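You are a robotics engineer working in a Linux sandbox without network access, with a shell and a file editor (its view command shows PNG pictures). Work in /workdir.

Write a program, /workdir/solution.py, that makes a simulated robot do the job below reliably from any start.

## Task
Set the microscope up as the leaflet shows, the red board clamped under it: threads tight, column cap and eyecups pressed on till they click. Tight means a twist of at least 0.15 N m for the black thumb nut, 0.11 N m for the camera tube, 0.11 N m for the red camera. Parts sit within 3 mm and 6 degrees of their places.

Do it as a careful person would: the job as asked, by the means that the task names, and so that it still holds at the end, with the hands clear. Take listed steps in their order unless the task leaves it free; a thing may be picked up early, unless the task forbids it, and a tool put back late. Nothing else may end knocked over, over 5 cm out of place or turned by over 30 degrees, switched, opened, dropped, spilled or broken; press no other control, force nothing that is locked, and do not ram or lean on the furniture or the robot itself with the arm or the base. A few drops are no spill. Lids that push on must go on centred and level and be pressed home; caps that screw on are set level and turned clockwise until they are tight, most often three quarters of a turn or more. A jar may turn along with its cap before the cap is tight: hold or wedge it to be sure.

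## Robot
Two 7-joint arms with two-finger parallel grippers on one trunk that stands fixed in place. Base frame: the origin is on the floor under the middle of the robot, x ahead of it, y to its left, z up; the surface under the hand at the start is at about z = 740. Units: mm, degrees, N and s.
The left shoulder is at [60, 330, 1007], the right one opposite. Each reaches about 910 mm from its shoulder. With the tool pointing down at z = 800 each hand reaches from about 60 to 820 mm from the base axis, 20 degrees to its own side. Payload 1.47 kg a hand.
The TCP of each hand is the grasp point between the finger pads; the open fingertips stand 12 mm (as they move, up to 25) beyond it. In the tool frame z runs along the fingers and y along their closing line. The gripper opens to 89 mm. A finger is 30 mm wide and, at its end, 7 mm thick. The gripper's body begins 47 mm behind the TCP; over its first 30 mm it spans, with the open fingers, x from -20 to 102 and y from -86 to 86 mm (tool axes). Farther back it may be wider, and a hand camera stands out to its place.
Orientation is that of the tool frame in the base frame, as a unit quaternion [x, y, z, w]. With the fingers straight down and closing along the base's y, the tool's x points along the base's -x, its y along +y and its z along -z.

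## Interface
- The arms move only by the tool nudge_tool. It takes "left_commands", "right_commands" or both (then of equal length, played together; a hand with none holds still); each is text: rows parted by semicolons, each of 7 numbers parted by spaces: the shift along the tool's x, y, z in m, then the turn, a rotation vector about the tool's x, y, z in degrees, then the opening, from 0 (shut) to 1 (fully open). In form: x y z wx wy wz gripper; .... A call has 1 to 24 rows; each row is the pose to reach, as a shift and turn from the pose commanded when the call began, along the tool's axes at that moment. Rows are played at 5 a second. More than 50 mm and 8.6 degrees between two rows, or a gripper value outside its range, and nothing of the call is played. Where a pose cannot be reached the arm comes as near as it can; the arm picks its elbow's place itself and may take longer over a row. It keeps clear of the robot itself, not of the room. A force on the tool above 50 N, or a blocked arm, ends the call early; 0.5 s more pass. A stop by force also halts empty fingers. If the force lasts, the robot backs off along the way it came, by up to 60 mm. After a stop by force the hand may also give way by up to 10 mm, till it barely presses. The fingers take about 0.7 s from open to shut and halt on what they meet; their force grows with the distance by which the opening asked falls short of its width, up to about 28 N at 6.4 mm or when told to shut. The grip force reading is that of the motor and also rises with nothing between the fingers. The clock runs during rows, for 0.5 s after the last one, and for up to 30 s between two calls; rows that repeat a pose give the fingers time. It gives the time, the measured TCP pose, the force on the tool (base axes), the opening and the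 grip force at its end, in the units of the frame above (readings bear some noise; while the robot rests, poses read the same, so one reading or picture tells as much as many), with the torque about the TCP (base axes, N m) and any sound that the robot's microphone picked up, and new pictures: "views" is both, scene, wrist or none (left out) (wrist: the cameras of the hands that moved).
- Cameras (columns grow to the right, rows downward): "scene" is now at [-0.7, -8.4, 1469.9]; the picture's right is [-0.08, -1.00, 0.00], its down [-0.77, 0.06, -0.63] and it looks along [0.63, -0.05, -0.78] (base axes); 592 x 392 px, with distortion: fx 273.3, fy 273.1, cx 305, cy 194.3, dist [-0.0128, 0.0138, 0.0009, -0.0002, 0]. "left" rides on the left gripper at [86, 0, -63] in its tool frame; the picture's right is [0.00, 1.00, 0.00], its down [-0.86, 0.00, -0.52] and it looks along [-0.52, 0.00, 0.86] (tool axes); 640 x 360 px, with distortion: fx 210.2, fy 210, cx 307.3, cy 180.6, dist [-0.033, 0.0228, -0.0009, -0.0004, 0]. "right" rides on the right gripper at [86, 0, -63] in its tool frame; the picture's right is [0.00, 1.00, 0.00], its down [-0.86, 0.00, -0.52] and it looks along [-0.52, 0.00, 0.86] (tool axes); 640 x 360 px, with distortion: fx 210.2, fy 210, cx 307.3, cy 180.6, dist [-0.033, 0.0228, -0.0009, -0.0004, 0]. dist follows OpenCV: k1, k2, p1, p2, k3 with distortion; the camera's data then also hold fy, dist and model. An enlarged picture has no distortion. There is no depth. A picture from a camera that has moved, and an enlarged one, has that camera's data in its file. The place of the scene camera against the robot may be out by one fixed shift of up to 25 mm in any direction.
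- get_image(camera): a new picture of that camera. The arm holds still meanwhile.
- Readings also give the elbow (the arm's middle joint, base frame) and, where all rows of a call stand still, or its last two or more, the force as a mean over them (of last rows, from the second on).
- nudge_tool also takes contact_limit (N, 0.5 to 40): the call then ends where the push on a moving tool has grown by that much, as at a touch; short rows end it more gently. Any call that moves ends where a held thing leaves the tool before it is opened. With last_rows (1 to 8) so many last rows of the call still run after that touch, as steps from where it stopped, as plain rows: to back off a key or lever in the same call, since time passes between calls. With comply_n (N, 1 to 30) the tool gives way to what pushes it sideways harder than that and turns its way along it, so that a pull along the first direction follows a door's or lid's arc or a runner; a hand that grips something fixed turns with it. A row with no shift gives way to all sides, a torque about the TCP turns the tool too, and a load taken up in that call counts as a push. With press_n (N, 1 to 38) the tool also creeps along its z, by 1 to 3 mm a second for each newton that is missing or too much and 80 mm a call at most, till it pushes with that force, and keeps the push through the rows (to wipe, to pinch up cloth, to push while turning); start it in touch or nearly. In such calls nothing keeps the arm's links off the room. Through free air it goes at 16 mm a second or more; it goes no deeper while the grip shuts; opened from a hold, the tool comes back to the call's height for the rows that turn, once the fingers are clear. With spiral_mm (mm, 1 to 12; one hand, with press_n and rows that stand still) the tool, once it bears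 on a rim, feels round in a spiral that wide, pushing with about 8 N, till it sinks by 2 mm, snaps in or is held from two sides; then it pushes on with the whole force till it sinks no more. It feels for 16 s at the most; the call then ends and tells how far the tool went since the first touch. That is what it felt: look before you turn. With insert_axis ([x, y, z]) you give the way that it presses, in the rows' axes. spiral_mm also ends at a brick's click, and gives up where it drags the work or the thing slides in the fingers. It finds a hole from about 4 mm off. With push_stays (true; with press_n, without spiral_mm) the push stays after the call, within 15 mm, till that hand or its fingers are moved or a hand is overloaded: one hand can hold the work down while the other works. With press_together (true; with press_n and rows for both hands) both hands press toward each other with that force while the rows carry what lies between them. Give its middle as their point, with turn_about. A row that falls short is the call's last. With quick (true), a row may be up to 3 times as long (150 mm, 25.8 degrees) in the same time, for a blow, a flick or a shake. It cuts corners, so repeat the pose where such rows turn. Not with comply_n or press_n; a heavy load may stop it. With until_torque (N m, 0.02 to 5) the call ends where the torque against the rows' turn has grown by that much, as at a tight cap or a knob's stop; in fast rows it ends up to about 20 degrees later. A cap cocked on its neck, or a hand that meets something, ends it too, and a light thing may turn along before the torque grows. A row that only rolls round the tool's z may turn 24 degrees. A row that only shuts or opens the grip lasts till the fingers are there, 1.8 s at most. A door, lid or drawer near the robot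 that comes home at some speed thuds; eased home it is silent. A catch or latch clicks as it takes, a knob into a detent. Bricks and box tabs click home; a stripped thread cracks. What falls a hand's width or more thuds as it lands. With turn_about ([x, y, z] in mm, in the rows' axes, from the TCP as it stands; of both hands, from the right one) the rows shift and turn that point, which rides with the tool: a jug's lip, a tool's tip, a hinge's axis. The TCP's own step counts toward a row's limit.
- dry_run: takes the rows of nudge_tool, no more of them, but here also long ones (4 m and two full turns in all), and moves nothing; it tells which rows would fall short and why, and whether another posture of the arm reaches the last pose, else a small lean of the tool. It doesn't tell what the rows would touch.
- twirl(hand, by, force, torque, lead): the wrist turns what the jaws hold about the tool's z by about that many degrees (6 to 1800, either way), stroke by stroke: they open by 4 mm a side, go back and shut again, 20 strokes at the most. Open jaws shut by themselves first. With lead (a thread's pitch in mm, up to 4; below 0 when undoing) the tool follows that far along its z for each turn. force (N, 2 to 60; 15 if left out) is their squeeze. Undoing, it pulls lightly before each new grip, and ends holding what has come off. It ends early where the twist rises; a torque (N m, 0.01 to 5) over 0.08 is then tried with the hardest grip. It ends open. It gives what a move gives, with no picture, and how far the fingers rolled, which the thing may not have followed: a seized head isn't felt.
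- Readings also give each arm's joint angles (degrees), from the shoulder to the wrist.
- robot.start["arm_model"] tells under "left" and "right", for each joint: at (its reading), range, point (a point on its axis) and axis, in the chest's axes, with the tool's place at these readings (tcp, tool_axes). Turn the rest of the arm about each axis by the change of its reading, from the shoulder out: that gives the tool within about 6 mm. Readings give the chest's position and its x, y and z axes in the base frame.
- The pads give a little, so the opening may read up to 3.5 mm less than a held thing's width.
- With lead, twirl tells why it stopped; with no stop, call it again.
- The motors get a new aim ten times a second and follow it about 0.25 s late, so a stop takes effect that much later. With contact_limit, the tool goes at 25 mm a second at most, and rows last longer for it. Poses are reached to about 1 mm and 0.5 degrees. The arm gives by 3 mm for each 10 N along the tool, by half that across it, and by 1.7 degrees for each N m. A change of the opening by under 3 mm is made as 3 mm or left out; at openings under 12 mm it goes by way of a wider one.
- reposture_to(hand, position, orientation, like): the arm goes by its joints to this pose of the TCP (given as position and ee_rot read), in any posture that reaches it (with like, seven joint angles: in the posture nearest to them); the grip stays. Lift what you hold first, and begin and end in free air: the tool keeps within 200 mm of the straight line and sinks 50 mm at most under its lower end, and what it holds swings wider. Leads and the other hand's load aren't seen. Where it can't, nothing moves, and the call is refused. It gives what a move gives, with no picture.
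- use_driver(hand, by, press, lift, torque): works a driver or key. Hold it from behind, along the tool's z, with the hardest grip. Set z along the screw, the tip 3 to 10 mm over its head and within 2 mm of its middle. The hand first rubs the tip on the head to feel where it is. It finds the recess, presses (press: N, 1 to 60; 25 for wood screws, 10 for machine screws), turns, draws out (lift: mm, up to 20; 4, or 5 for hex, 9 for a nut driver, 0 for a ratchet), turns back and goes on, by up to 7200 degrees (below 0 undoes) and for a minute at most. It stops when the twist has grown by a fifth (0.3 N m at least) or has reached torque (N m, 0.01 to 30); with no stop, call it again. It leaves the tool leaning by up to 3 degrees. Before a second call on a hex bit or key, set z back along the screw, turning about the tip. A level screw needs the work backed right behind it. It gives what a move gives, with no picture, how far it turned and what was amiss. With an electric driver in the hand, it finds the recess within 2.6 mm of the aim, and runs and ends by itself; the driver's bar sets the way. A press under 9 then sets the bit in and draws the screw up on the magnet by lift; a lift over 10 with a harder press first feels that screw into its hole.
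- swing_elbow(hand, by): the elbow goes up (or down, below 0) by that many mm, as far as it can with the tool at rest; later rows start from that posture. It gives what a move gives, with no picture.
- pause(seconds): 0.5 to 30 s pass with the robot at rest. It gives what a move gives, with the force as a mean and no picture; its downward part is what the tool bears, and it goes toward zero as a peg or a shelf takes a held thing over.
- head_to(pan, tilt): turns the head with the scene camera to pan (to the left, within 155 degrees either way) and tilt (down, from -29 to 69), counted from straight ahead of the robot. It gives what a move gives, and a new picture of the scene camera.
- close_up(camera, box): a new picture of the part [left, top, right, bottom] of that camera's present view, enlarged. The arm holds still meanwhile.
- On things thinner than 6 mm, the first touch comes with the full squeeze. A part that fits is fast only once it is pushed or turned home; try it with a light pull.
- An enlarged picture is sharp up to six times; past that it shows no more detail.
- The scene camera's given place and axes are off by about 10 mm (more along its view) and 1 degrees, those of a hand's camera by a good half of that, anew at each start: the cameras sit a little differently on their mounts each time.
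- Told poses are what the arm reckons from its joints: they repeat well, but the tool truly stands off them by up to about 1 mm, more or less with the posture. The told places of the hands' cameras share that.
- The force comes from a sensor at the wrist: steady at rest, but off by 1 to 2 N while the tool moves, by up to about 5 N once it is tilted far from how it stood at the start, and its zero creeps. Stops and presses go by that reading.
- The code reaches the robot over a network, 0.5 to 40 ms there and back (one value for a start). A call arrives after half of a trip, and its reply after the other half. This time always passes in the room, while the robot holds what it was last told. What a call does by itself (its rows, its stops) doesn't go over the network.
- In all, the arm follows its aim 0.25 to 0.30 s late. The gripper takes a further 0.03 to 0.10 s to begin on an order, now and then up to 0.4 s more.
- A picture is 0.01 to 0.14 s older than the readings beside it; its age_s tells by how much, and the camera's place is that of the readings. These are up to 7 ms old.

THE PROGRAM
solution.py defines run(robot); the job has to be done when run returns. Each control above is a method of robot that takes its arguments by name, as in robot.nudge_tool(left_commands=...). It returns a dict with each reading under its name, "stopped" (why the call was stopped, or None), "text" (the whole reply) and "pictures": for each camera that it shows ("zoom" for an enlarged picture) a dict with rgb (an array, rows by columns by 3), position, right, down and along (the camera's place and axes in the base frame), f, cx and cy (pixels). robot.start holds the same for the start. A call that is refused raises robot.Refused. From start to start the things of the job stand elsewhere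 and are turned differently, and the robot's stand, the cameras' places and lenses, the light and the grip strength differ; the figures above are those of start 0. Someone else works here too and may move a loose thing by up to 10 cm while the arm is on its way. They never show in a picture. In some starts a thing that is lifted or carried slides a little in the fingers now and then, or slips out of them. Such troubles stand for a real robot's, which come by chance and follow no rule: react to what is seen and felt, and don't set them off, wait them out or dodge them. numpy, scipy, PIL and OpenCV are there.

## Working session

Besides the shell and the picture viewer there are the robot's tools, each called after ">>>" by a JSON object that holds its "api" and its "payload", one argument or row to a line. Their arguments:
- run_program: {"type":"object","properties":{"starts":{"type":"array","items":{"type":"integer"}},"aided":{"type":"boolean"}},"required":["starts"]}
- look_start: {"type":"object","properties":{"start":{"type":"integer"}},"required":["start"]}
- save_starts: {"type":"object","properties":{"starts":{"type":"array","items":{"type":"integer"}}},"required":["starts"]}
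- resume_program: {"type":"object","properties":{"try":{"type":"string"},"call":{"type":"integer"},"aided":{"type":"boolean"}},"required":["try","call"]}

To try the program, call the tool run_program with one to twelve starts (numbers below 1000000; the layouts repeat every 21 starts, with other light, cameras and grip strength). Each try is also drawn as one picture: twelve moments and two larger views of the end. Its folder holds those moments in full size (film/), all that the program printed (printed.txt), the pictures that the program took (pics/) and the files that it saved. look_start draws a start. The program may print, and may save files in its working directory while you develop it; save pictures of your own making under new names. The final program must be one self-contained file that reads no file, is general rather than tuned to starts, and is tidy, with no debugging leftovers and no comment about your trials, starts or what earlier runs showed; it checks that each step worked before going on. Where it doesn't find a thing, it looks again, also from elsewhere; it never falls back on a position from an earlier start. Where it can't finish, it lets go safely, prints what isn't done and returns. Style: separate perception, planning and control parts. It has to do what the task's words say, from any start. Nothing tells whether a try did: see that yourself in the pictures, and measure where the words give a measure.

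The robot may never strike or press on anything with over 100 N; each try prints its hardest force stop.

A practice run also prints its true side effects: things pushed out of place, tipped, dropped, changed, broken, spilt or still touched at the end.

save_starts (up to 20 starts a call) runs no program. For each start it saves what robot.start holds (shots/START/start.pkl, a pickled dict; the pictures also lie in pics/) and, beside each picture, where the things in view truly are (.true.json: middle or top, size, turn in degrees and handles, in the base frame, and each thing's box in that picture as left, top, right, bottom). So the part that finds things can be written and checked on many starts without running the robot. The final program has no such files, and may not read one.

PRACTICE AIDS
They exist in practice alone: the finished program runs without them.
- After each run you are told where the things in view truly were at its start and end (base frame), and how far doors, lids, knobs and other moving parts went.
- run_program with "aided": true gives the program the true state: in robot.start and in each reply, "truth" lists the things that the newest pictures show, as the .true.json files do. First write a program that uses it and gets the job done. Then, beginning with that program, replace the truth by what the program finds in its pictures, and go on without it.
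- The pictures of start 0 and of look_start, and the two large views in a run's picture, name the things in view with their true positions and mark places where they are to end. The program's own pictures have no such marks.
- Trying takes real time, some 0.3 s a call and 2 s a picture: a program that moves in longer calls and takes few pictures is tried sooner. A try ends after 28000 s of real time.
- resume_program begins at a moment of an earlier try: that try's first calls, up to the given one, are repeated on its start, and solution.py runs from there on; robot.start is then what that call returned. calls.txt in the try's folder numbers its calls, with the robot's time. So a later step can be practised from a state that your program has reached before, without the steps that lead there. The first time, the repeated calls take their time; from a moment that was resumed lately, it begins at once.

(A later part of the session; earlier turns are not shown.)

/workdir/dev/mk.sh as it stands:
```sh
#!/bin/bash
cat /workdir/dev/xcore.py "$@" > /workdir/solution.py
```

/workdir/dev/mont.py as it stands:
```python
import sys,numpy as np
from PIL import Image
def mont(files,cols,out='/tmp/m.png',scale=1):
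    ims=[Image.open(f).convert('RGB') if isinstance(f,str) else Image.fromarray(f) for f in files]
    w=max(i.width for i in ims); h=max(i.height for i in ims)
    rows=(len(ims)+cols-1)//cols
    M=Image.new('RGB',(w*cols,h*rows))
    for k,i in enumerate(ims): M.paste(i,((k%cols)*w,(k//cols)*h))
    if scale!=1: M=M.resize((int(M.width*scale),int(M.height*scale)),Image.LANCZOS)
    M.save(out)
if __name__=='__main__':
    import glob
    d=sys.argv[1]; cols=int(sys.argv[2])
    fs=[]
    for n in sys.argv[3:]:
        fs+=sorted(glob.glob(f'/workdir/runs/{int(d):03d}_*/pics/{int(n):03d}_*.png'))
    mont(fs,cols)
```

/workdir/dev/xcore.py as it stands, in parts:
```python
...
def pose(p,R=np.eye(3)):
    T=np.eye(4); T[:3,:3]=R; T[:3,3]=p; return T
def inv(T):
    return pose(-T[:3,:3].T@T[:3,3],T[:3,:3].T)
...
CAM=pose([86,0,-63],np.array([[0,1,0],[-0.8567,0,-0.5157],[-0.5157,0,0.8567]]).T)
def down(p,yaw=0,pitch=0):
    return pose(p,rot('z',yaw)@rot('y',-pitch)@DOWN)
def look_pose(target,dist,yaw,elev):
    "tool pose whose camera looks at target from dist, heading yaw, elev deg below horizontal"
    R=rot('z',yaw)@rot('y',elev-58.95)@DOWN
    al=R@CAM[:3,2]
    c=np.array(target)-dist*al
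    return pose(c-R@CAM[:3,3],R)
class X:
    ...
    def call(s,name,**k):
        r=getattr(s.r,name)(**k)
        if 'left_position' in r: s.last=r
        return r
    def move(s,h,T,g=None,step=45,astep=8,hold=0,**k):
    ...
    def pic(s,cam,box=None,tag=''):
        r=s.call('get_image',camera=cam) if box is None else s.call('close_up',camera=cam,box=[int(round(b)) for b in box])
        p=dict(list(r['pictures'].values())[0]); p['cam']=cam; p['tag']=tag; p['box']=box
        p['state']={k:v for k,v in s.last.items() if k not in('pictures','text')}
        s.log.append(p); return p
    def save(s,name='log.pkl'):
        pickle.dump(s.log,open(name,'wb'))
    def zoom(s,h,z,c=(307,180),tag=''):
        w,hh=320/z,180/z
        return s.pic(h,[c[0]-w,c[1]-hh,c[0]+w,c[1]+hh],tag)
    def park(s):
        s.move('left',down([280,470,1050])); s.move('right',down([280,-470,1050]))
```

View /tmp/m.png

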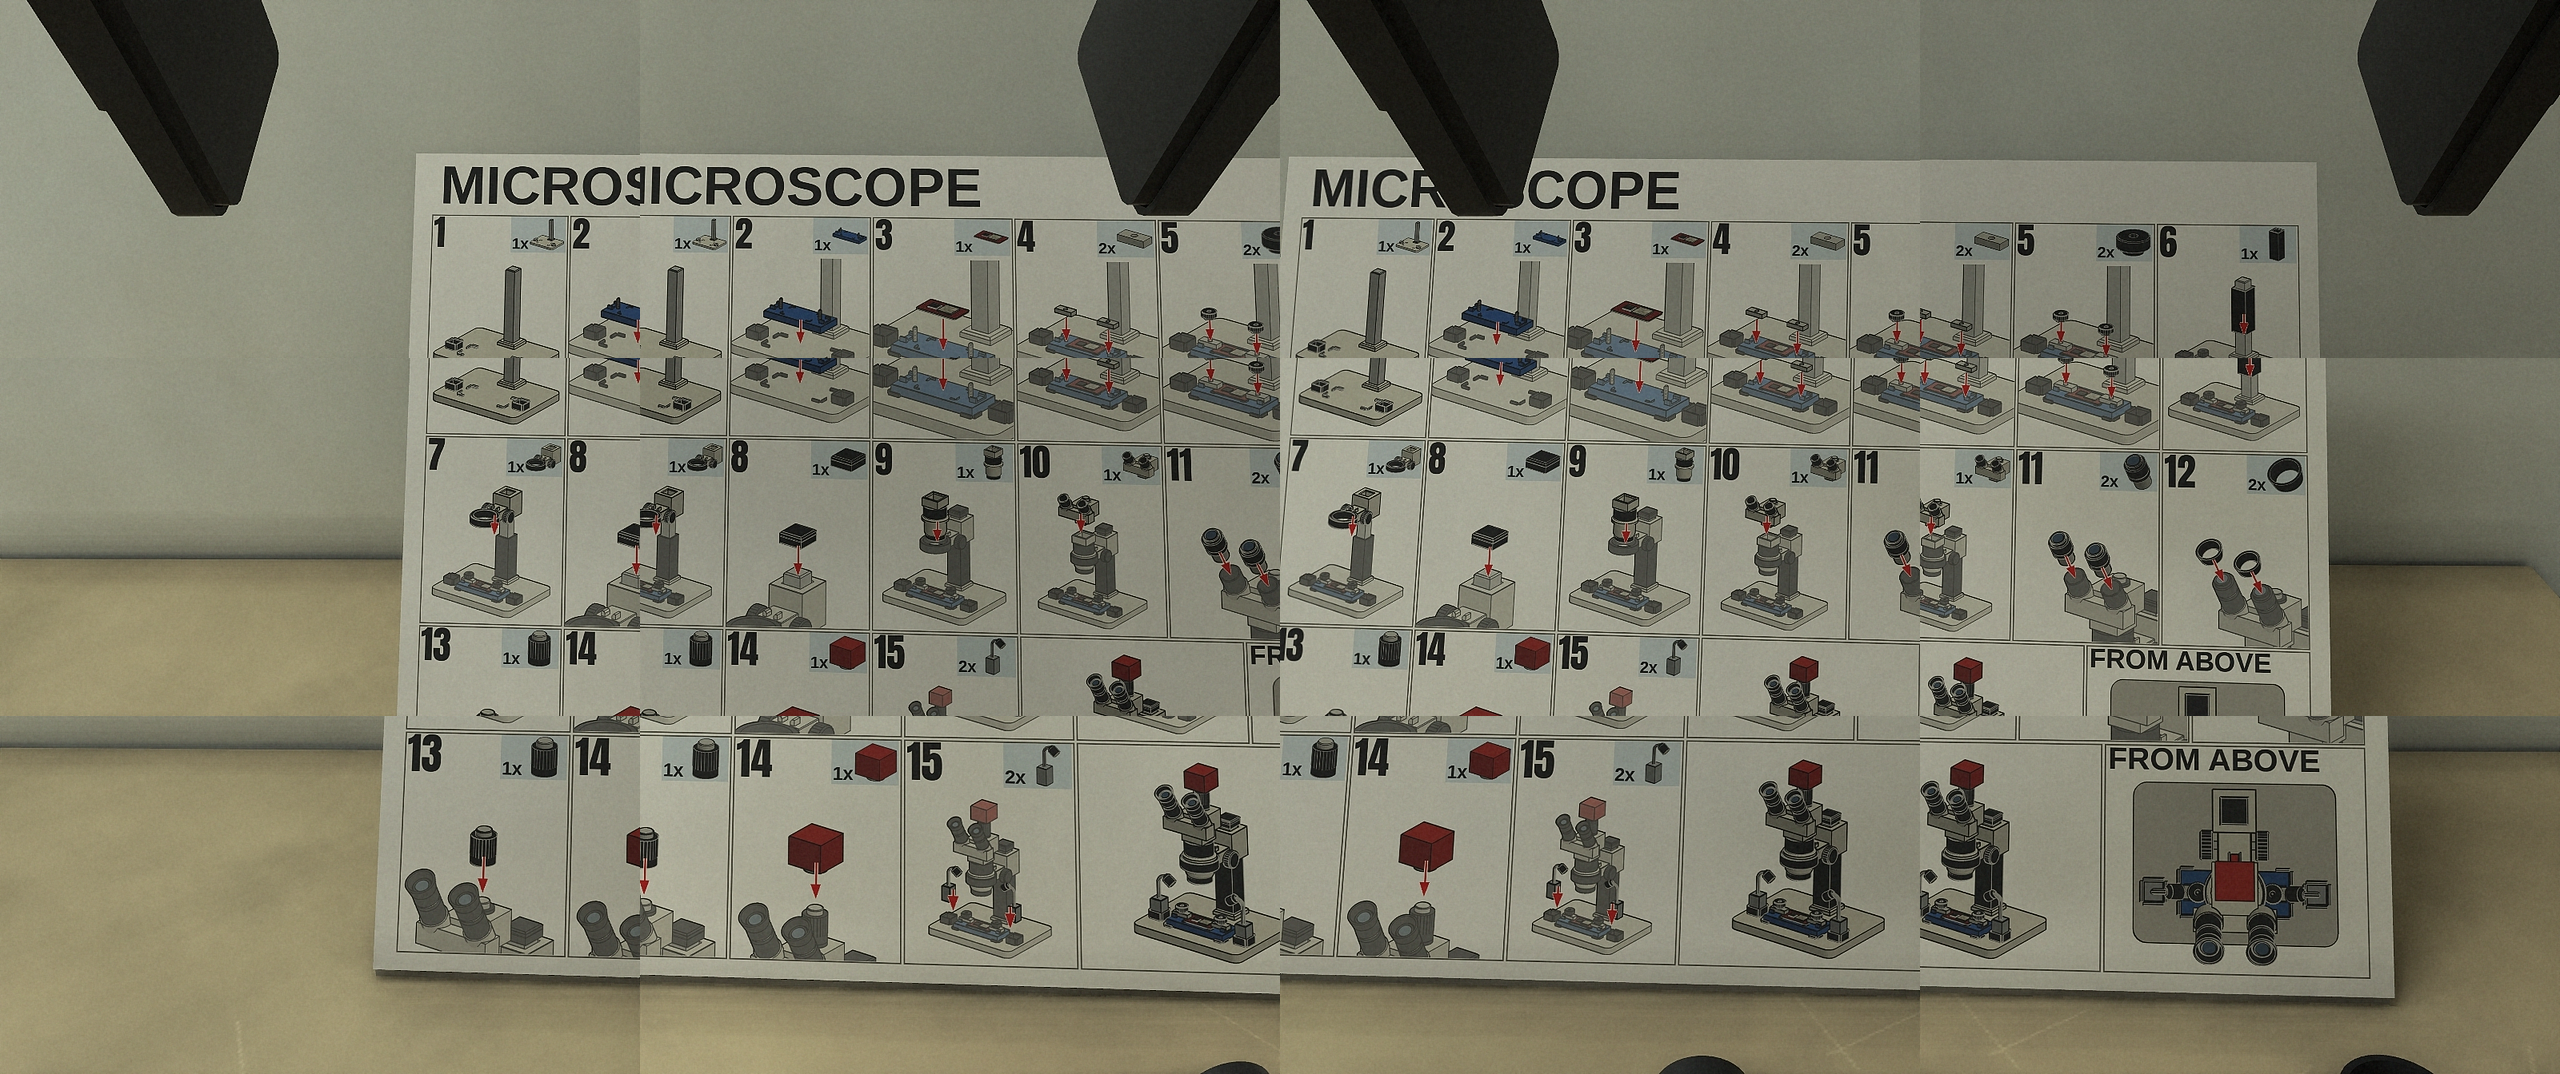

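```bash
cd /workdir/dev; cat >> xcore.py <<'EOF'
def rodr(a,t):
    K=np.array([[0,-a[2],a[1]],[a[2],0,-a[0]],[-a[1],a[0],0]])
    return np.eye(3)+np.sin(t)*K+(1-np.cos(t))*K@K
class Kin:
    def __init__(s,start,h):
        m=start['arm_model'][h]; s.q0=np.array(m['at']); s.lim=np.array(m['range'])
        s.pt=np.array(m['point'])+np.array(start['chest position']); s.ax=np.array(m['axis']); s.ax/=np.linalg.norm(s.ax,axis=1)[:,None]
        s.T0=pose(np.array(m['tcp'])+np.array(start['chest position']),Rot.from_matrix(np.array(m['tool_axes']).T).as_matrix())
    def fk(s,q):
        R=np.eye(3); t=np.zeros(3); P=[];A=[]
        for i in range(7):
            P.append(R@s.pt[i]+t); A.append(R@s.ax[i])
            Ri=rodr(s.ax[i],np.radians(q[i]-s.q0[i])); t=t+R@(s.pt[i]-Ri@s.pt[i]); R=R@Ri
        return pose(t,R)@s.T0,np.array(P),np.array(A)
    def ik(s,T,q,it=60,free7=True):
        q=np.array(q,float); lo,hi=s.lim[:,0]+4,s.lim[:,1]-4
        if free7: lo=lo.copy();hi=hi.copy();lo[6]=-1e3;hi[6]=1e3
        for k in range(it):
            F,P,A=s.fk(q)
            e=np.r_[T[:3,3]-F[:3,3],200*Rot.from_matrix(T[:3,:3]@F[:3,:3].T).as_rotvec()]
            if np.linalg.norm(e)<.3: return q
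            J=np.vstack([np.cross(A,F[:3,3]-P).T,200*A.T])
            d=J.T@np.linalg.solve(J@J.T+100*np.eye(6),e); d*=min(1,.3/np.abs(d).max())
            q=np.clip(q+np.degrees(d),lo,hi)
        return None
def goto(x,h,T,**k):
    K=Kin(x.r.start,h); q=np.array(x.last[h+'_joint angles'])
    q2=K.ik(T,q)
    if q2 is None: print('no ik',h,np.round(T[:3,3])); return False
    if abs(q2[6])>172 or np.degrees(Rot.from_matrix((inv(x.T(h))@T)[:3,:3]).magnitude())>120:
        q2[6]=(q2[6]+180)%360-180
        try:
            x.call('reposture_to',hand=h,position=[float(v) for v in T[:3,3]],orientation=[float(v) for v in Rot.from_matrix(T[:3,:3]).as_quat()],like=[float(v) for v in q2])
        except x.r.Refused as e:
            print('refused',e); return False
    x.move(h,T,**k); return True
def proj(p,P):
    d=np.atleast_2d(P)-p['position']; z=d@p['along']
    return np.c_[p['cx']+p['f']*(d@p['right'])/z,p['cy']+p['f']*(d@p['down'])/z]
def shoot(x,h,c,r,tag=''):
    "zoomed picture of a ball"
    C=x.T(h)@CAM; d=C[:3,:3].T@(np.array(c)-C[:3,3]); u=307+210*d[0]/d[2]; v=180+210*d[1]/d[2]
    z=np.clip(180/(210*r/d[2]),1.1,6)
    u=np.clip(u,320/z,640-320/z); v=np.clip(v,180/z,360-180/z)
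    return x.zoom(h,z,(u,v),tag)
EOF
cat > e2.py <<'EOF'
def run(robot):
    t0=time.time()
    x=X(robot); x.park()
    print(robot.dry_run(right_commands='-0.3 0.3 0 0 0 0 1; -0.9 0.3 0 0 0 0 1')['text'])
    L=[('sleeve',[895,180,795],65),('arm',[706,392,777],100),('zoom',[694,234,794],68),('head',[472,65,785],75),('eyep',[479,453,764],36)]
    R=[('holder',[643,-396,757],60),('board',[542,-252,755],38),('clamp',[540,-399,757],30),('lamp',[683,-535,787],58),('nut',[631,-208,746],30),('cap',[501,-113,748],30),('cup',[467,-255,753],30),('cam',[505,-660,760],50),('tube',[805,-320,755],45)]
    for h,lst,yaws in(('left',L,[(0,89),(-30,38),(45,38),(110,50),(200,59),(290,59)]),('right',R,[(0,89),(30,38),(-45,38),(-110,50),(-200,59),(-290,59)])):
        for yaw,el in yaws:
            for n,c,r in lst:
                T=look_pose(c,290 if el>45 else 330,yaw,el)
                cur=x.T(h); 
                up=cur.copy(); up[2,3]=max(cur[2,3],1030); x.move(h,up)
                up=T.copy(); up[2,3]=max(T[2,3],1030)
                if np.hypot(T[0,3]-700,T[1,3]+20)<150: T=up
                if not goto(x,h,up): continue
                if not goto(x,h,T): continue
                shoot(x,h,c,r,f'{n} {yaw} {el}')
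                if n in('zoom','holder'): x.pic(h,tag='wide')
        up=x.T(h); up[2,3]=1050; x.move(h,up)
        goto(x,h,down([280,470 if h=='left' else -470,1050]))
    x.save(); print(time.time()-t0)
EOF
./mk.sh e2.py
```

```text
(no output)
```

>>> {"api": "run_program", "payload": {
  "starts": [1]
}}

```text
start 1: the program ran to its end; ended at 361 s after 289 calls; force stops 0; side effects: none; picture: runs/005_start1/film.png
truly, at the start (base frame, mm): blue board holder middle [643.0, -396.0, 757.0], turned 98.0 degrees; red logic board middle [542.0, -252.0, 755.0], turned -91.0 degrees; toe clamp middle [541.0, -332.0, 757.0], turned -91.0 degrees; toe clamp middle [540.0, -399.0, 757.0], turned -91.0 degrees; height sleeve middle [895.0, 180.0, 795.0], turned 159.0 degrees; focus arm middle [706.0, 392.0, 777.0], turned 71.0 degrees; zoom body middle [694.0, 234.0, 794.0], turned 2.0 degrees; binocular head middle [472.0, 65.0, 785.0], turned 0.0 degrees; eyepiece middle [479.0, 453.0, 764.0], turned 7.0 degrees; eyepiece middle [649.0, 147.0, 764.0], turned -34.0 degrees; spot lamp middle [683.0, -535.0, 787.0], turned 14.0 degrees; spot lamp middle [725.0, -294.0, 787.0], turned -32.0 degrees; black thumb nut middle [453.0, -28.0, 746.0], turned -55.0 degrees; black thumb nut middle [631.0, -208.0, 746.0], turned 43.0 degrees; column cap middle [501.0, -113.0, 748.0], turned -153.0 degrees; rubber eyecup middle [467.0, -255.0, 753.0], turned 91.0 degrees
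truly, at the end (base frame, mm): blue board holder middle [643.0, -396.0, 757.0], turned 98.0 degrees; red logic board middle [542.0, -252.0, 755.0], turned -91.0 degrees; toe clamp middle [541.0, -332.0, 757.0], turned -91.0 degrees; toe clamp middle [540.0, -399.0, 757.0], turned -91.0 degrees; height sleeve middle [895.0, 180.0, 795.0], turned 159.0 degrees; focus arm middle [706.0, 392.0, 777.0], turned 71.0 degrees; zoom body middle [694.0, 234.0, 794.0], turned 2.0 degrees; binocular head middle [472.0, 65.0, 785.0], turned 0.0 degrees; eyepiece middle [479.0, 453.0, 764.0], turned 7.0 degrees; eyepiece middle [649.0, 147.0, 764.0], turned -34.0 degrees; spot lamp middle [683.0, -535.0, 787.0], turned 14.0 degrees; spot lamp middle [725.0, -294.0, 787.0], turned -32.0 degrees; black thumb nut middle [453.0, -28.0, 746.0], turned -55.0 degrees; black thumb nut middle [631.0, -208.0, 746.0], turned 43.0 degrees; column cap middle [501.0, -113.0, 748.0], turned -153.0 degrees; rubber eyecup middle [467.0, -255.0, 753.0], turned 91.0 degrees
right hand would fall short: row 2 (row 2: joint 1 at its end (1 is at the shoulder); short by 489.0 mm and 0.0 degrees; no clear posture reaches the last pose from here)
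no ik left [ 933.  180. 1030.]
no ik left [ 744.  392. 1030.]
no ik left [ 732.  234. 1030.]
no ik left [ 784.   69. 1030.]
no ik left [ 926.   94. 1030.]
no ik left [ 737.  306. 1030.]
no ik left [ 725.  148. 1030.]
no ik left [ 955.  202. 1030.]
no ik left [ 766.  414. 1030.]
no ik left [ 754.  256. 1030.]
no ik left [ 873.  240. 1030.]
no ik right [ 681. -396. 1030.]
no ik right [ 721. -535. 1030.]
no ik right [ 669. -208. 1030.]
no ik right [ 539. -113. 1030.]
no ik right [ 543. -660. 1030.]
no ik right [ 843. -320. 1030.]
no ik right [ 714. -449. 1030.]
no ik right [ 662. -122. 1030.]
no ik right [ 532.  -27. 1030.]
no ik right [ 836. -234. 1030.]
no ik right [ 743. -557. 1030.]
no ik right [ 865. -342. 1030.]
no ik right [ 783. -380. 1030.]
289.4521346092224
```

```bash
cd /workdir; cat runs/005_start1/printed.txt | cut -c1-400
```

```text
right hand would fall short: row 2 (row 2: joint 1 at its end (1 is at the shoulder); short by 489.0 mm and 0.0 degrees; no clear posture reaches the last pose from here)
no ik left [ 933.  180. 1030.]
no ik left [ 744.  392. 1030.]
no ik left [ 732.  234. 1030.]
no ik left [ 784.   69. 1030.]
no ik left [ 926.   94. 1030.]
no ik left [ 737.  306. 1030.]
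no ik left [ 725.  148. 1030.]
no ik left [ 955.  202. 1030.]
no ik left [ 766.  414. 1030.]
no ik left [ 754.  256. 1030.]
no ik left [ 873.  240. 1030.]
no ik right [ 681. -396. 1030.]
no ik right [ 721. -535. 1030.]
no ik right [ 669. -208. 1030.]
no ik right [ 539. -113. 1030.]
no ik right [ 543. -660. 1030.]
no ik right [ 843. -320. 1030.]
no ik right [ 714. -449. 1030.]
no ik right [ 662. -122. 1030.]
no ik right [ 532.  -27. 1030.]
no ik right [ 836. -234. 1030.]
no ik right [ 743. -557. 1030.]
no ik right [ 865. -342. 1030.]
no ik right [ 783. -380. 1030.]
289.4521346092224
```

```bash
cd /workdir/dev; cat > /tmp/a.py <<'EOF'
import sys; sys.path.insert(0,'/workdir/dev')
from xcore import *
st=pickle.load(open('/workdir/shots/1/start.pkl','rb'))
K=Kin(st,'left')
F,P,A=K.fk(K.q0)
print(np.linalg.norm(P[3]-P[1]),np.linalg.norm(P[4]-P[3]),np.linalg.norm(P[6]-P[4]),np.linalg.norm(F[:3,3]-P[6]), P[4]-F[:3,3])
for pitch in (0,15,30,45,60,90):
  row=[]
  for z in (750,800,850,900,950,1000,1050,1100,1150,1200):
    q=K.q0; best=0
    for x in range(400,1100,10):
        r=K.ik(down([x,330,z],0,pitch),q,it=150)
        if r is None:
            if best: break
            continue
        q=r; best=x-60
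    row.append(best)
  print(pitch,row)
EOF
python3 /tmp/a.py
cat > show.py <<'EOF'
import sys,pickle,glob; sys.path.insert(0,'/workdir/dev')
from mont import mont
L=pickle.load(open(glob.glob('/workdir/runs/%03d_*/log.pkl'%int(sys.argv[1]))[0],'rb'))
ims=[];cols=int(sys.argv[2])
for n in sys.argv[3:]:
    for i,p in enumerate(L):
        if p['tag'].split(' ')[0]==n or n==str(i): ims.append(p['rgb'][::-1,::-1][:,110:530].copy() if p['cam']!='scene' else p['rgb']); print(i,p['tag'],end='; ')
mont(ims,cols)
EOF
python3 show.py 5 4 arm zoom head
```

```text
297.6437803818518 351.164434417838 123.25360035309315 149.79999999999995 [-67.3  35.4 246.8]
0 [720, 720, 710, 710, 690, 670, 650, 620, 590, 550]
15 [780, 780, 780, 770, 760, 750, 730, 700, 670, 630]
30 [830, 830, 830, 830, 820, 810, 800, 780, 750, 720]
45 [860, 870, 870, 870, 870, 860, 850, 840, 820, 790]
60 [860, 880, 890, 890, 900, 890, 890, 880, 860, 850]
90 [800, 830, 850, 870, 880, 880, 890, 890, 890, 880]
3 arm -30 38; 8 arm 45 38; 17 arm 290 59; 4 zoom -30 38; 9 zoom 45 38; 18 zoom 290 59; 0 head 0 89; 6 head -30 38; 11 head 45 38; 13 head 110 50; 15 head 200 59; 20 head 290 59; 
```

View /tmp/m.png

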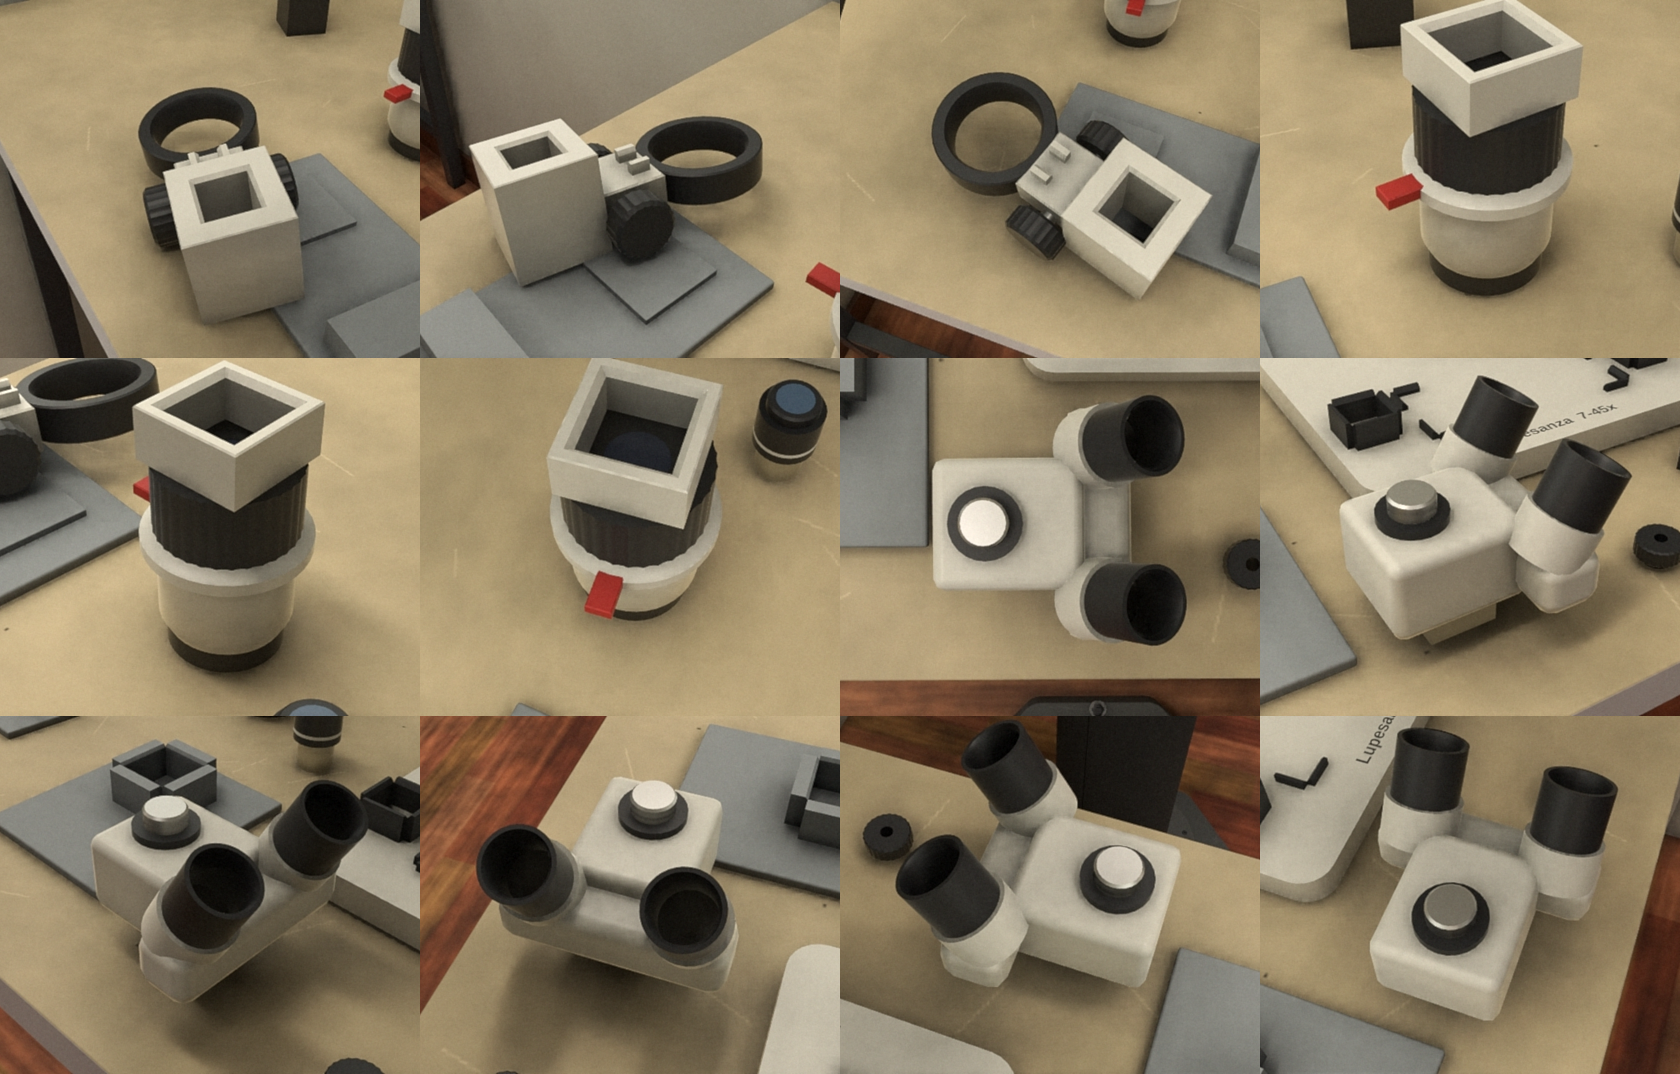

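```bash
cd /workdir/dev; python3 show.py 5 5 holder board clamp nut 
```

```text
25 holder 30 38; 35 holder -45 38; 45 holder -110 50; 51 holder -200 59; 59 holder -290 59; 22 board 0 89; 27 board 30 38; 37 board -45 38; 47 board -110 50; 53 board -200 59; 61 board -290 59; 23 clamp 0 89; 28 clamp 30 38; 38 clamp -45 38; 48 clamp -110 50; 54 clamp -200 59; 62 clamp -290 59; 30 nut 30 38; 40 nut -45 38; 55 nut -200 59; 64 nut -290 59; 
```

View /tmp/m.png

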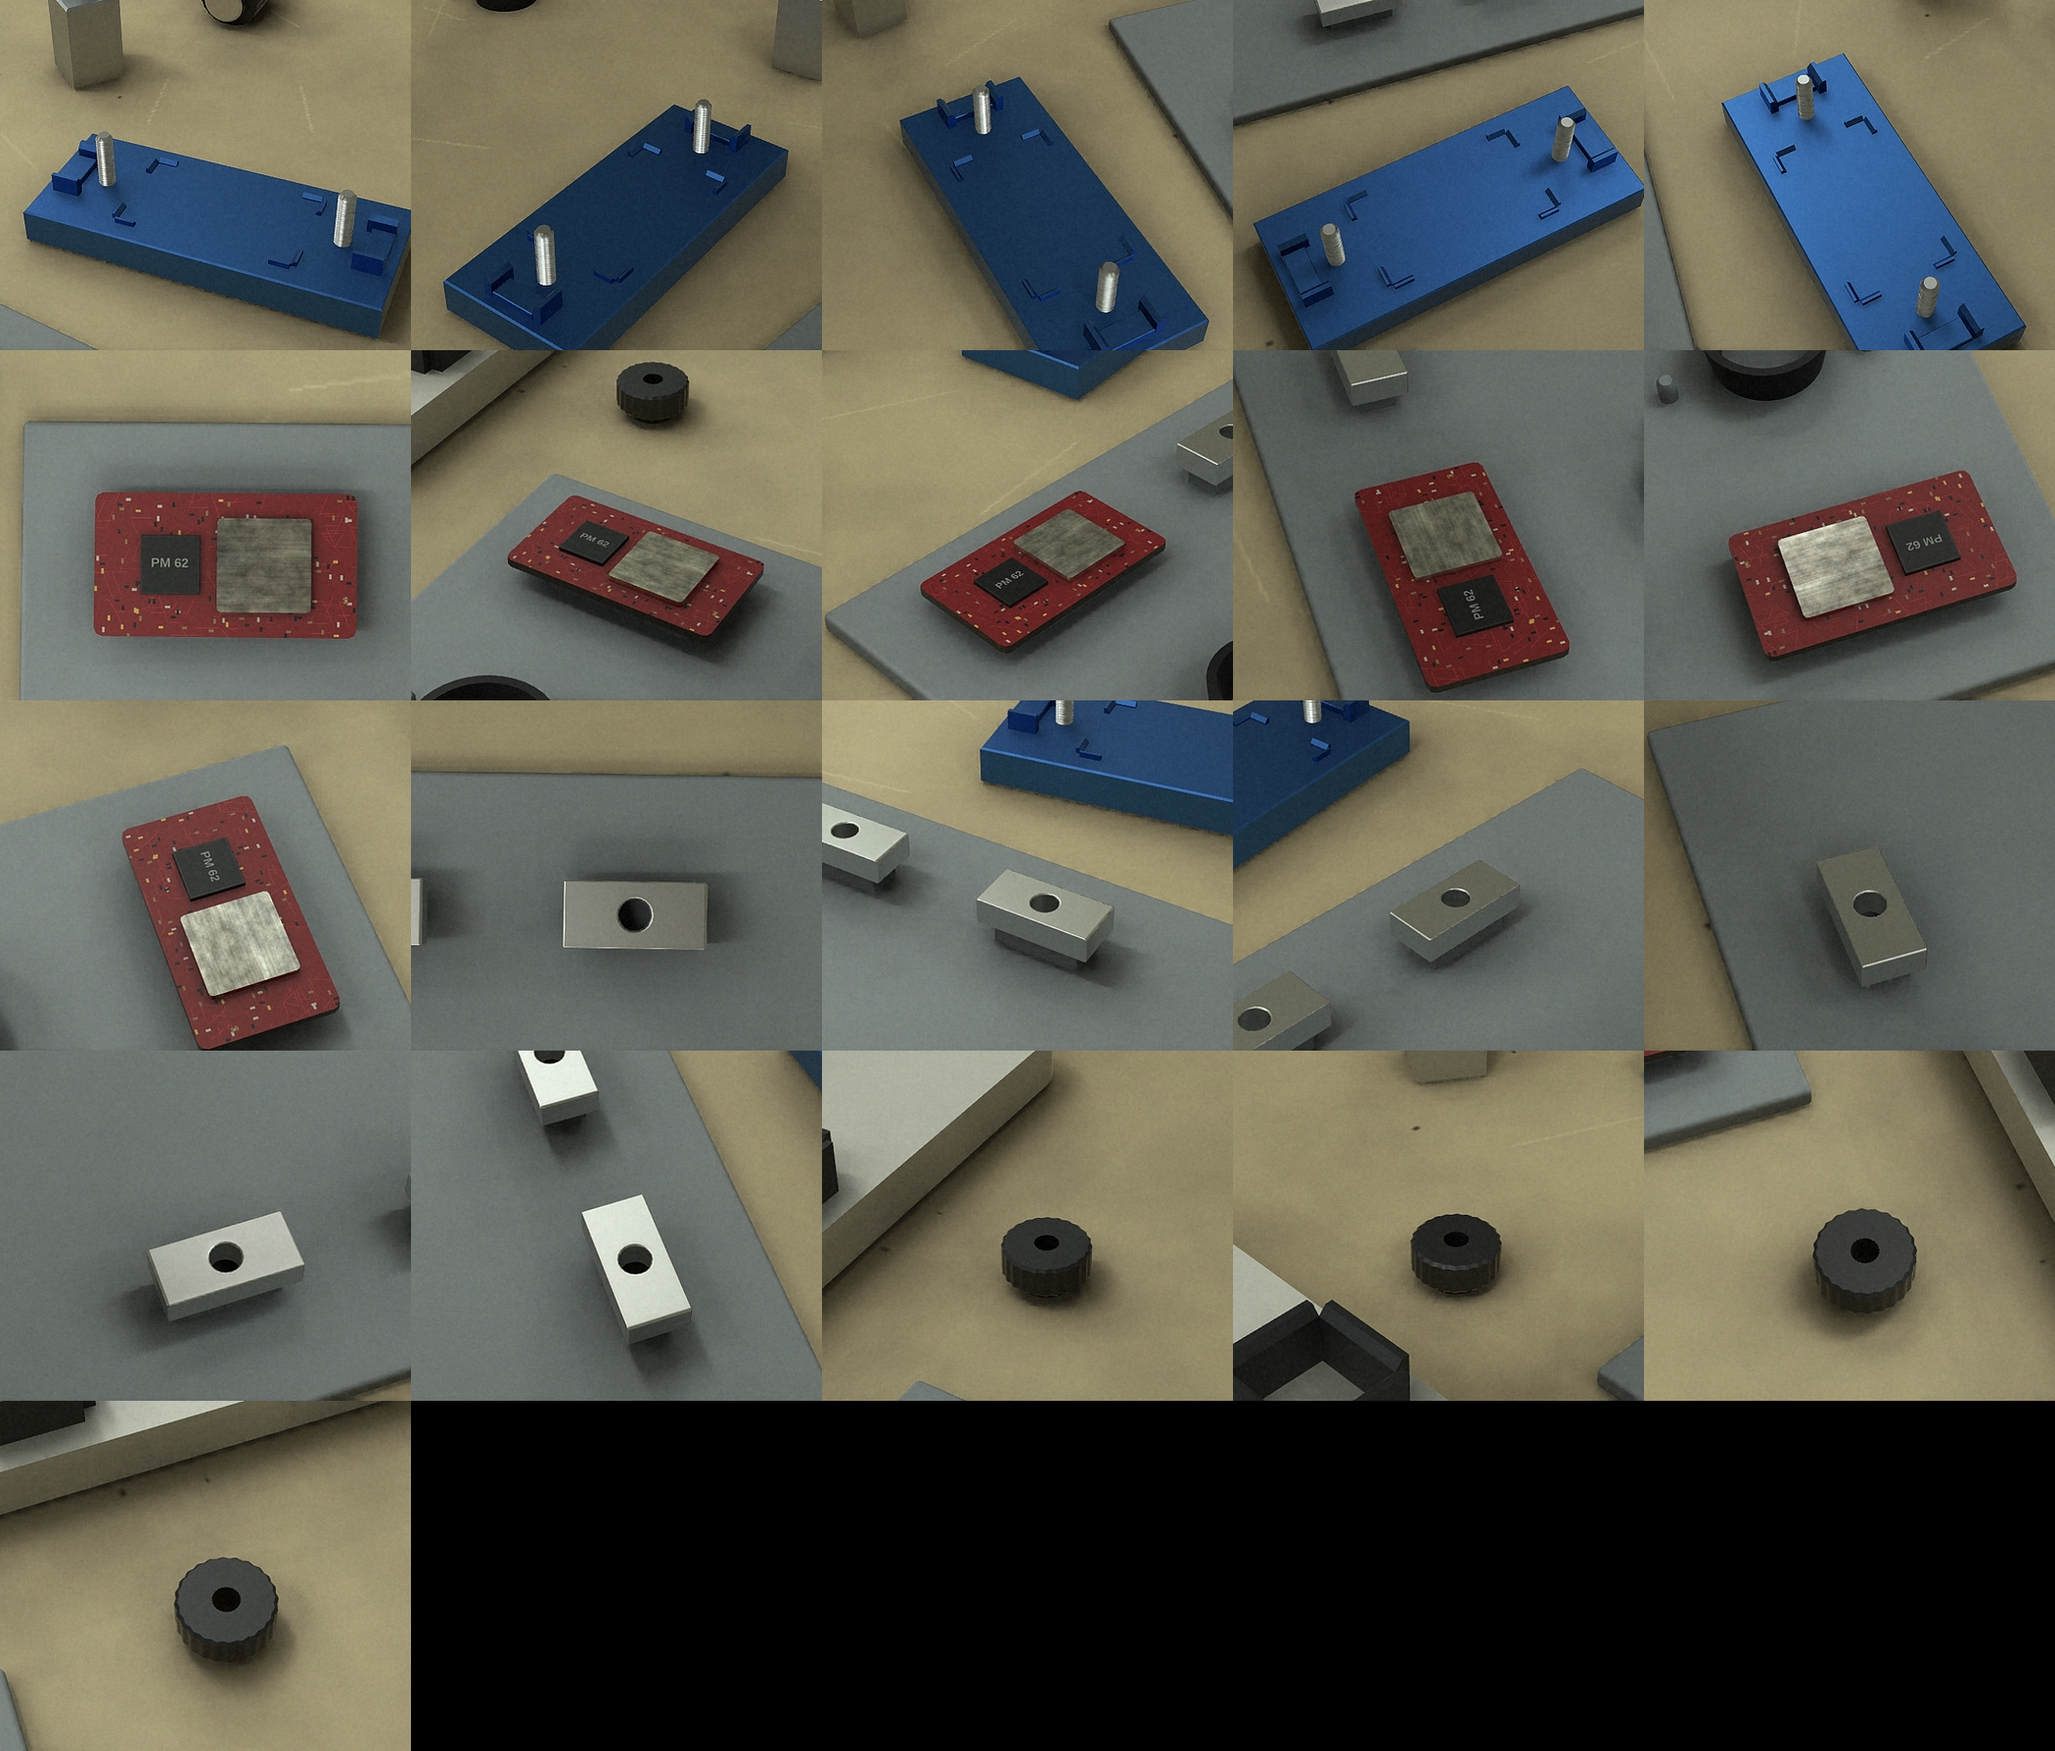

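```bash
cd /workdir/dev; python3 - <<'EOF'
import sys,pickle,glob; sys.path.insert(0,'/workdir/dev')
from mont import mont
L=pickle.load(open('/workdir/runs/005_start1/log.pkl','rb'))
ims=[]
for n,k in (('lamp',4),('cap',2),('cup',3),('cam',4),('tube',3),('eyep',3),('sleeve',1)):
    l=[(i,p) for i,p in enumerate(L) if p['tag'].split(' ')[0]==n][:k]
    for i,p in l: ims.append(p['rgb'][::-1,::-1][:,140:500].copy()); print(i,p['tag'],end='; ')
mont(ims,5,scale=.9)
EOF
```

```text
29 lamp 30 38; 39 lamp -45 38; 63 lamp -290 59; 31 cap 30 38; 41 cap -45 38; 24 cup 0 89; 32 cup 30 38; 42 cup -45 38; 33 cam 30 38; 43 cam -45 38; 50 cam -110 50; 58 cam -200 59; 34 tube 30 38; 44 tube -45 38; 1 eyep 0 89; 7 eyep -30 38; 12 eyep 45 38; 2 sleeve -30 38; 
```

View /tmp/m.png

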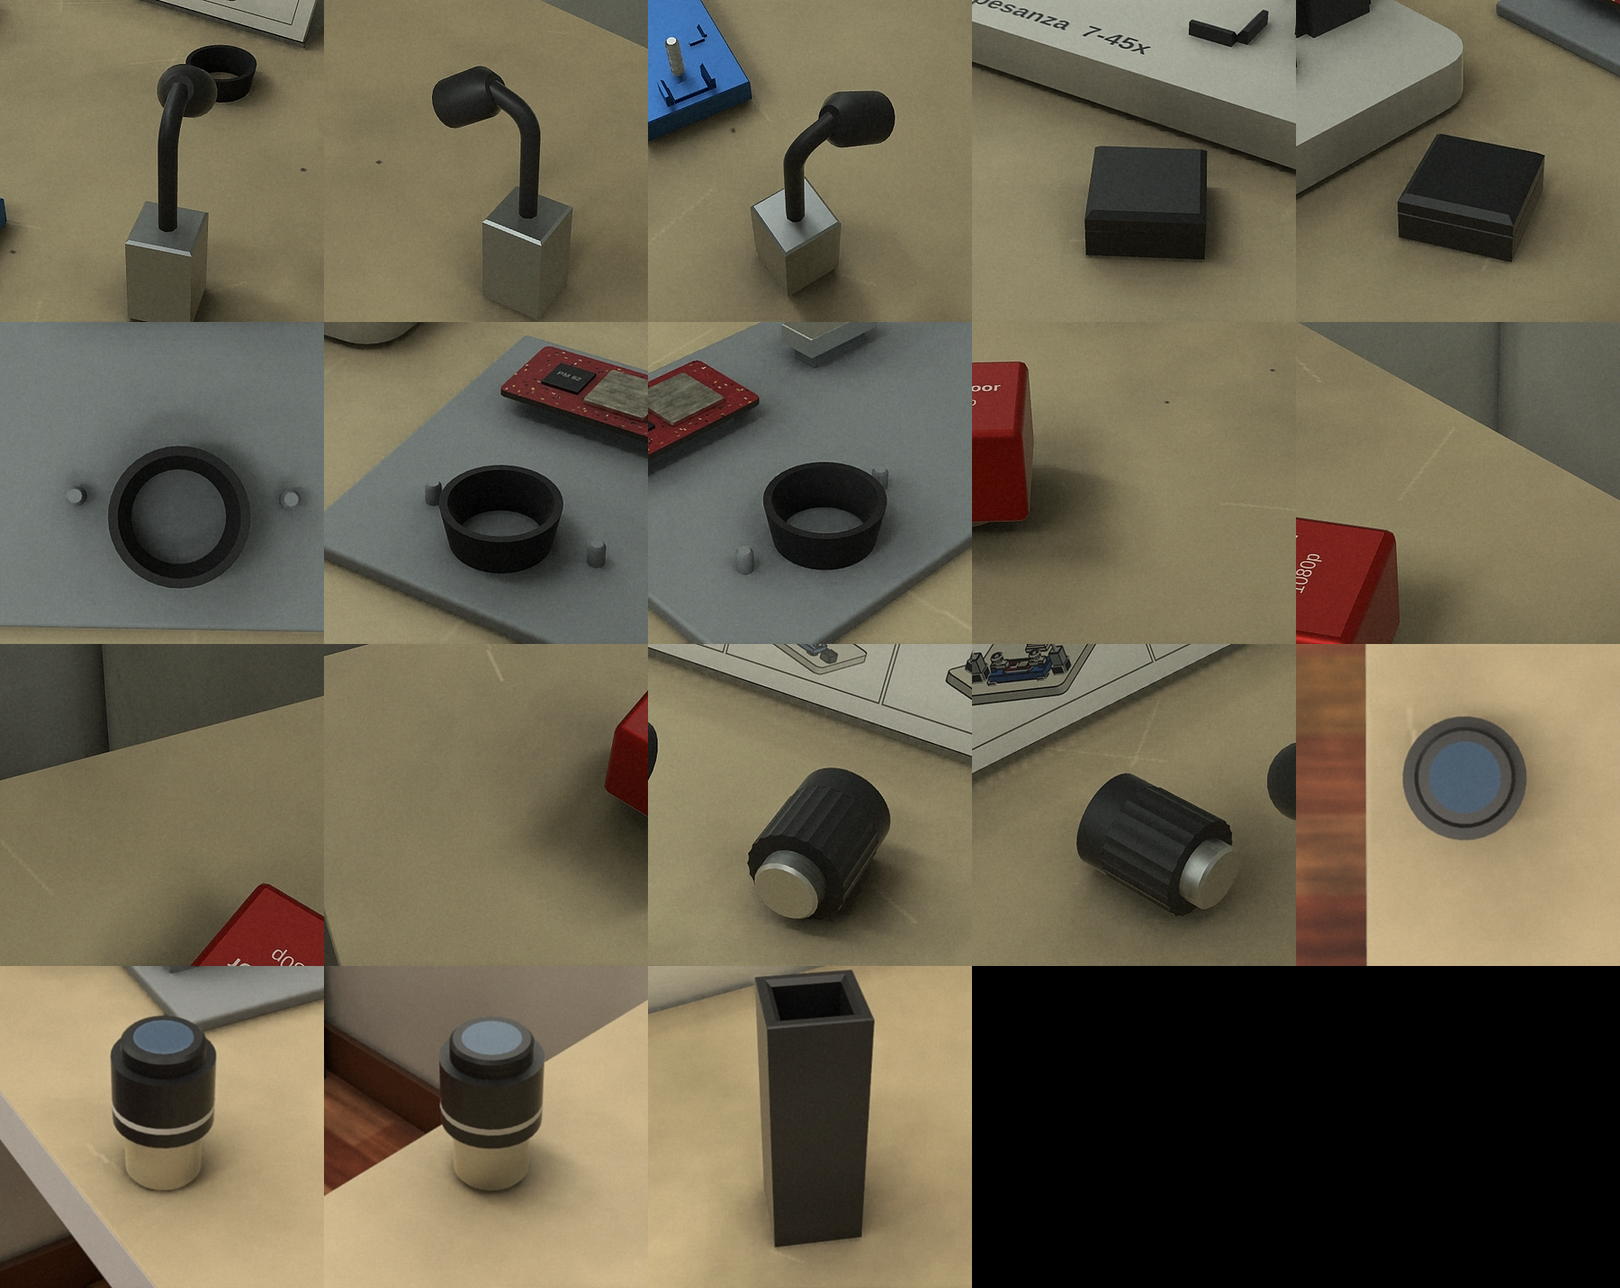

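```bash
cd /workdir/dev
cat > e3.py <<'EOF'
def hop(x,h,T,zs=1020):
    cur=x.T(h); up=cur.copy(); up[2,3]=max(cur[2,3],zs)
    K=Kin(x.r.start,h)
    up2=T.copy(); up2[2,3]=max(T[2,3],zs)
    if K.ik(up2,x.last[h+'_joint angles'],it=150) is None: print('skip',T[:3,3]); return False
    x.move(h,up)
    return goto(x,h,up2) and goto(x,h,T)
def run(robot):
    x=X(robot); x.park()
    for b in ([150,100,310,206],[270,100,430,206],[380,100,540,206],[120,170,280,276],[250,170,410,276],[380,170,540,276]): x.pic('scene',b,'scene')
    for h,sg in(('left',1),('right',-1)):
        x.move(h,down([520,sg*300,1050]))
        for g in (1,.5,0):
            x.move(h,x.T(h),g=g,hold=4)
            x.pic(h,tag='fwide %s'%g)
            if g==1:
                x.pic(h,[80,200,280,313],'finger'); x.pic(h,[335,200,535,313],'finger')
            else: x.pic(h,[160,180,460,349],'finger')
        x.move(h,x.T(h),g=1,hold=4)
    c=[620,-20,760]
    for h,sg in(('left',1),('right',-1)):
        for yaw,el,d in((0,80,330),(0,45,380),(-50,45,380),(-90,55,350),(30,50,380)):
            T=look_pose(c,d,yaw*sg,el)
            if hop(x,h,T,1040):
                shoot(x,h,c,125,'base'); 
                if h=='right':
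                    shoot(x,h,[590,-115,770],40,'socket'); shoot(x,h,[685,-20,860],115,'column')
        hop(x,h,down([300,sg*450,1050]))
    for yaw,el in((0,89),(-30,30),(45,30),(110,50),(200,59),(290,50),(-70,25)):
        c=[552,363,776]
        if hop(x,'left',look_pose(c,290,yaw,el),960): shoot(x,'left',c,85,'arm')
    hop(x,'left',down([300,450,1050]))
    for yaw,el in((0,75),(30,25),(-45,25),(70,25),(-290,59)):
        c=[668,-405,765]
        if hop(x,'right',look_pose(c,290,yaw,el),940): shoot(x,'right',c,65,'cam')
    hop(x,'right',down([430,-150,1050]))
    # the right gripper seen by the left camera
    c=[430,-150,1110]
    hop(x,'left',look_pose(c,380,-90,5),1000)
    for yaw in (0,-45,-90,-135):
        x.move('right',down([430,-150,1050],yaw)); shoot(x,'left',c,130,'grip')
        if yaw==-90:
            for g in (1,.75,.5,.25,0):
                x.move('right',x.T('right'),g=g,hold=4); shoot(x,'left',[430,-150,1075],62,'gopen')
            x.move('right',x.T('right'),g=1,hold=4)
        if yaw==0: shoot(x,'left',[430,-150,1075],62,'gside'); x.pic('left',tag='gwide')
    x.save()
EOF
./mk.sh e3.py
```

```text
(no output)
```

>>> {"api": "run_program", "payload": {
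  "starts": [8]
}}

```text
start 8: the program ran to its end; ended at 202 s after 171 calls; force stops 0; side effects: none; picture: runs/006_start8/film.png
truly, at the start (base frame, mm): blue board holder middle [682.0, -283.0, 757.0], turned 106.0 degrees; red logic board middle [563.0, -238.0, 755.0], turned -93.0 degrees; toe clamp middle [559.0, -318.0, 757.0], turned -93.0 degrees; toe clamp middle [556.0, -385.0, 757.0], turned -93.0 degrees; height sleeve middle [646.0, 176.0, 795.0], turned -30.0 degrees; focus arm middle [552.0, 363.0, 776.0], turned 85.0 degrees; zoom body middle [879.0, 27.0, 794.0], turned -51.0 degrees; binocular head middle [819.0, 166.0, 785.0], turned 118.0 degrees; eyepiece middle [492.0, 57.0, 764.0], turned -37.0 degrees; eyepiece middle [447.0, 279.0, 764.0], turned 157.0 degrees; spot lamp middle [783.0, -326.0, 787.0], turned 37.0 degrees; spot lamp middle [793.0, -232.0, 787.0], turned 18.0 degrees; black thumb nut middle [498.0, 0.0, 746.0], turned 97.0 degrees; black thumb nut middle [489.0, -402.0, 752.0], turned -105.0 degrees; column cap middle [766.0, -430.0, 748.0], turned 0.0 degrees; rubber eyecup middle [434.0, -140.0, 747.0], turned -4.0 degrees
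truly, at the end (base frame, mm): blue board holder middle [682.0, -283.0, 757.0], turned 106.0 degrees; red logic board middle [563.0, -238.0, 755.0], turned -93.0 degrees; toe clamp middle [559.0, -318.0, 757.0], turned -93.0 degrees; toe clamp middle [556.0, -385.0, 757.0], turned -93.0 degrees; height sleeve middle [646.0, 176.0, 795.0], turned -30.0 degrees; focus arm middle [552.0, 363.0, 776.0], turned 85.0 degrees; zoom body middle [879.0, 27.0, 794.0], turned -51.0 degrees; binocular head middle [819.0, 166.0, 785.0], turned 118.0 degrees; eyepiece middle [492.0, 57.0, 764.0], turned -37.0 degrees; eyepiece middle [447.0, 279.0, 764.0], turned 157.0 degrees; spot lamp middle [783.0, -326.0, 787.0], turned 37.0 degrees; spot lamp middle [793.0, -232.0, 787.0], turned 18.0 degrees; black thumb nut middle [498.0, 0.0, 746.0], turned 97.0 degrees; black thumb nut middle [489.0, -402.0, 752.0], turned -105.0 degrees; column cap middle [766.0, -430.0, 748.0], turned 0.0 degrees; rubber eyecup middle [434.0, -140.0, 747.0], turned -4.0 degrees
skip [620.35297207 -20.         995.28544301]
skip [620.35297207 -20.         995.28544301]
```

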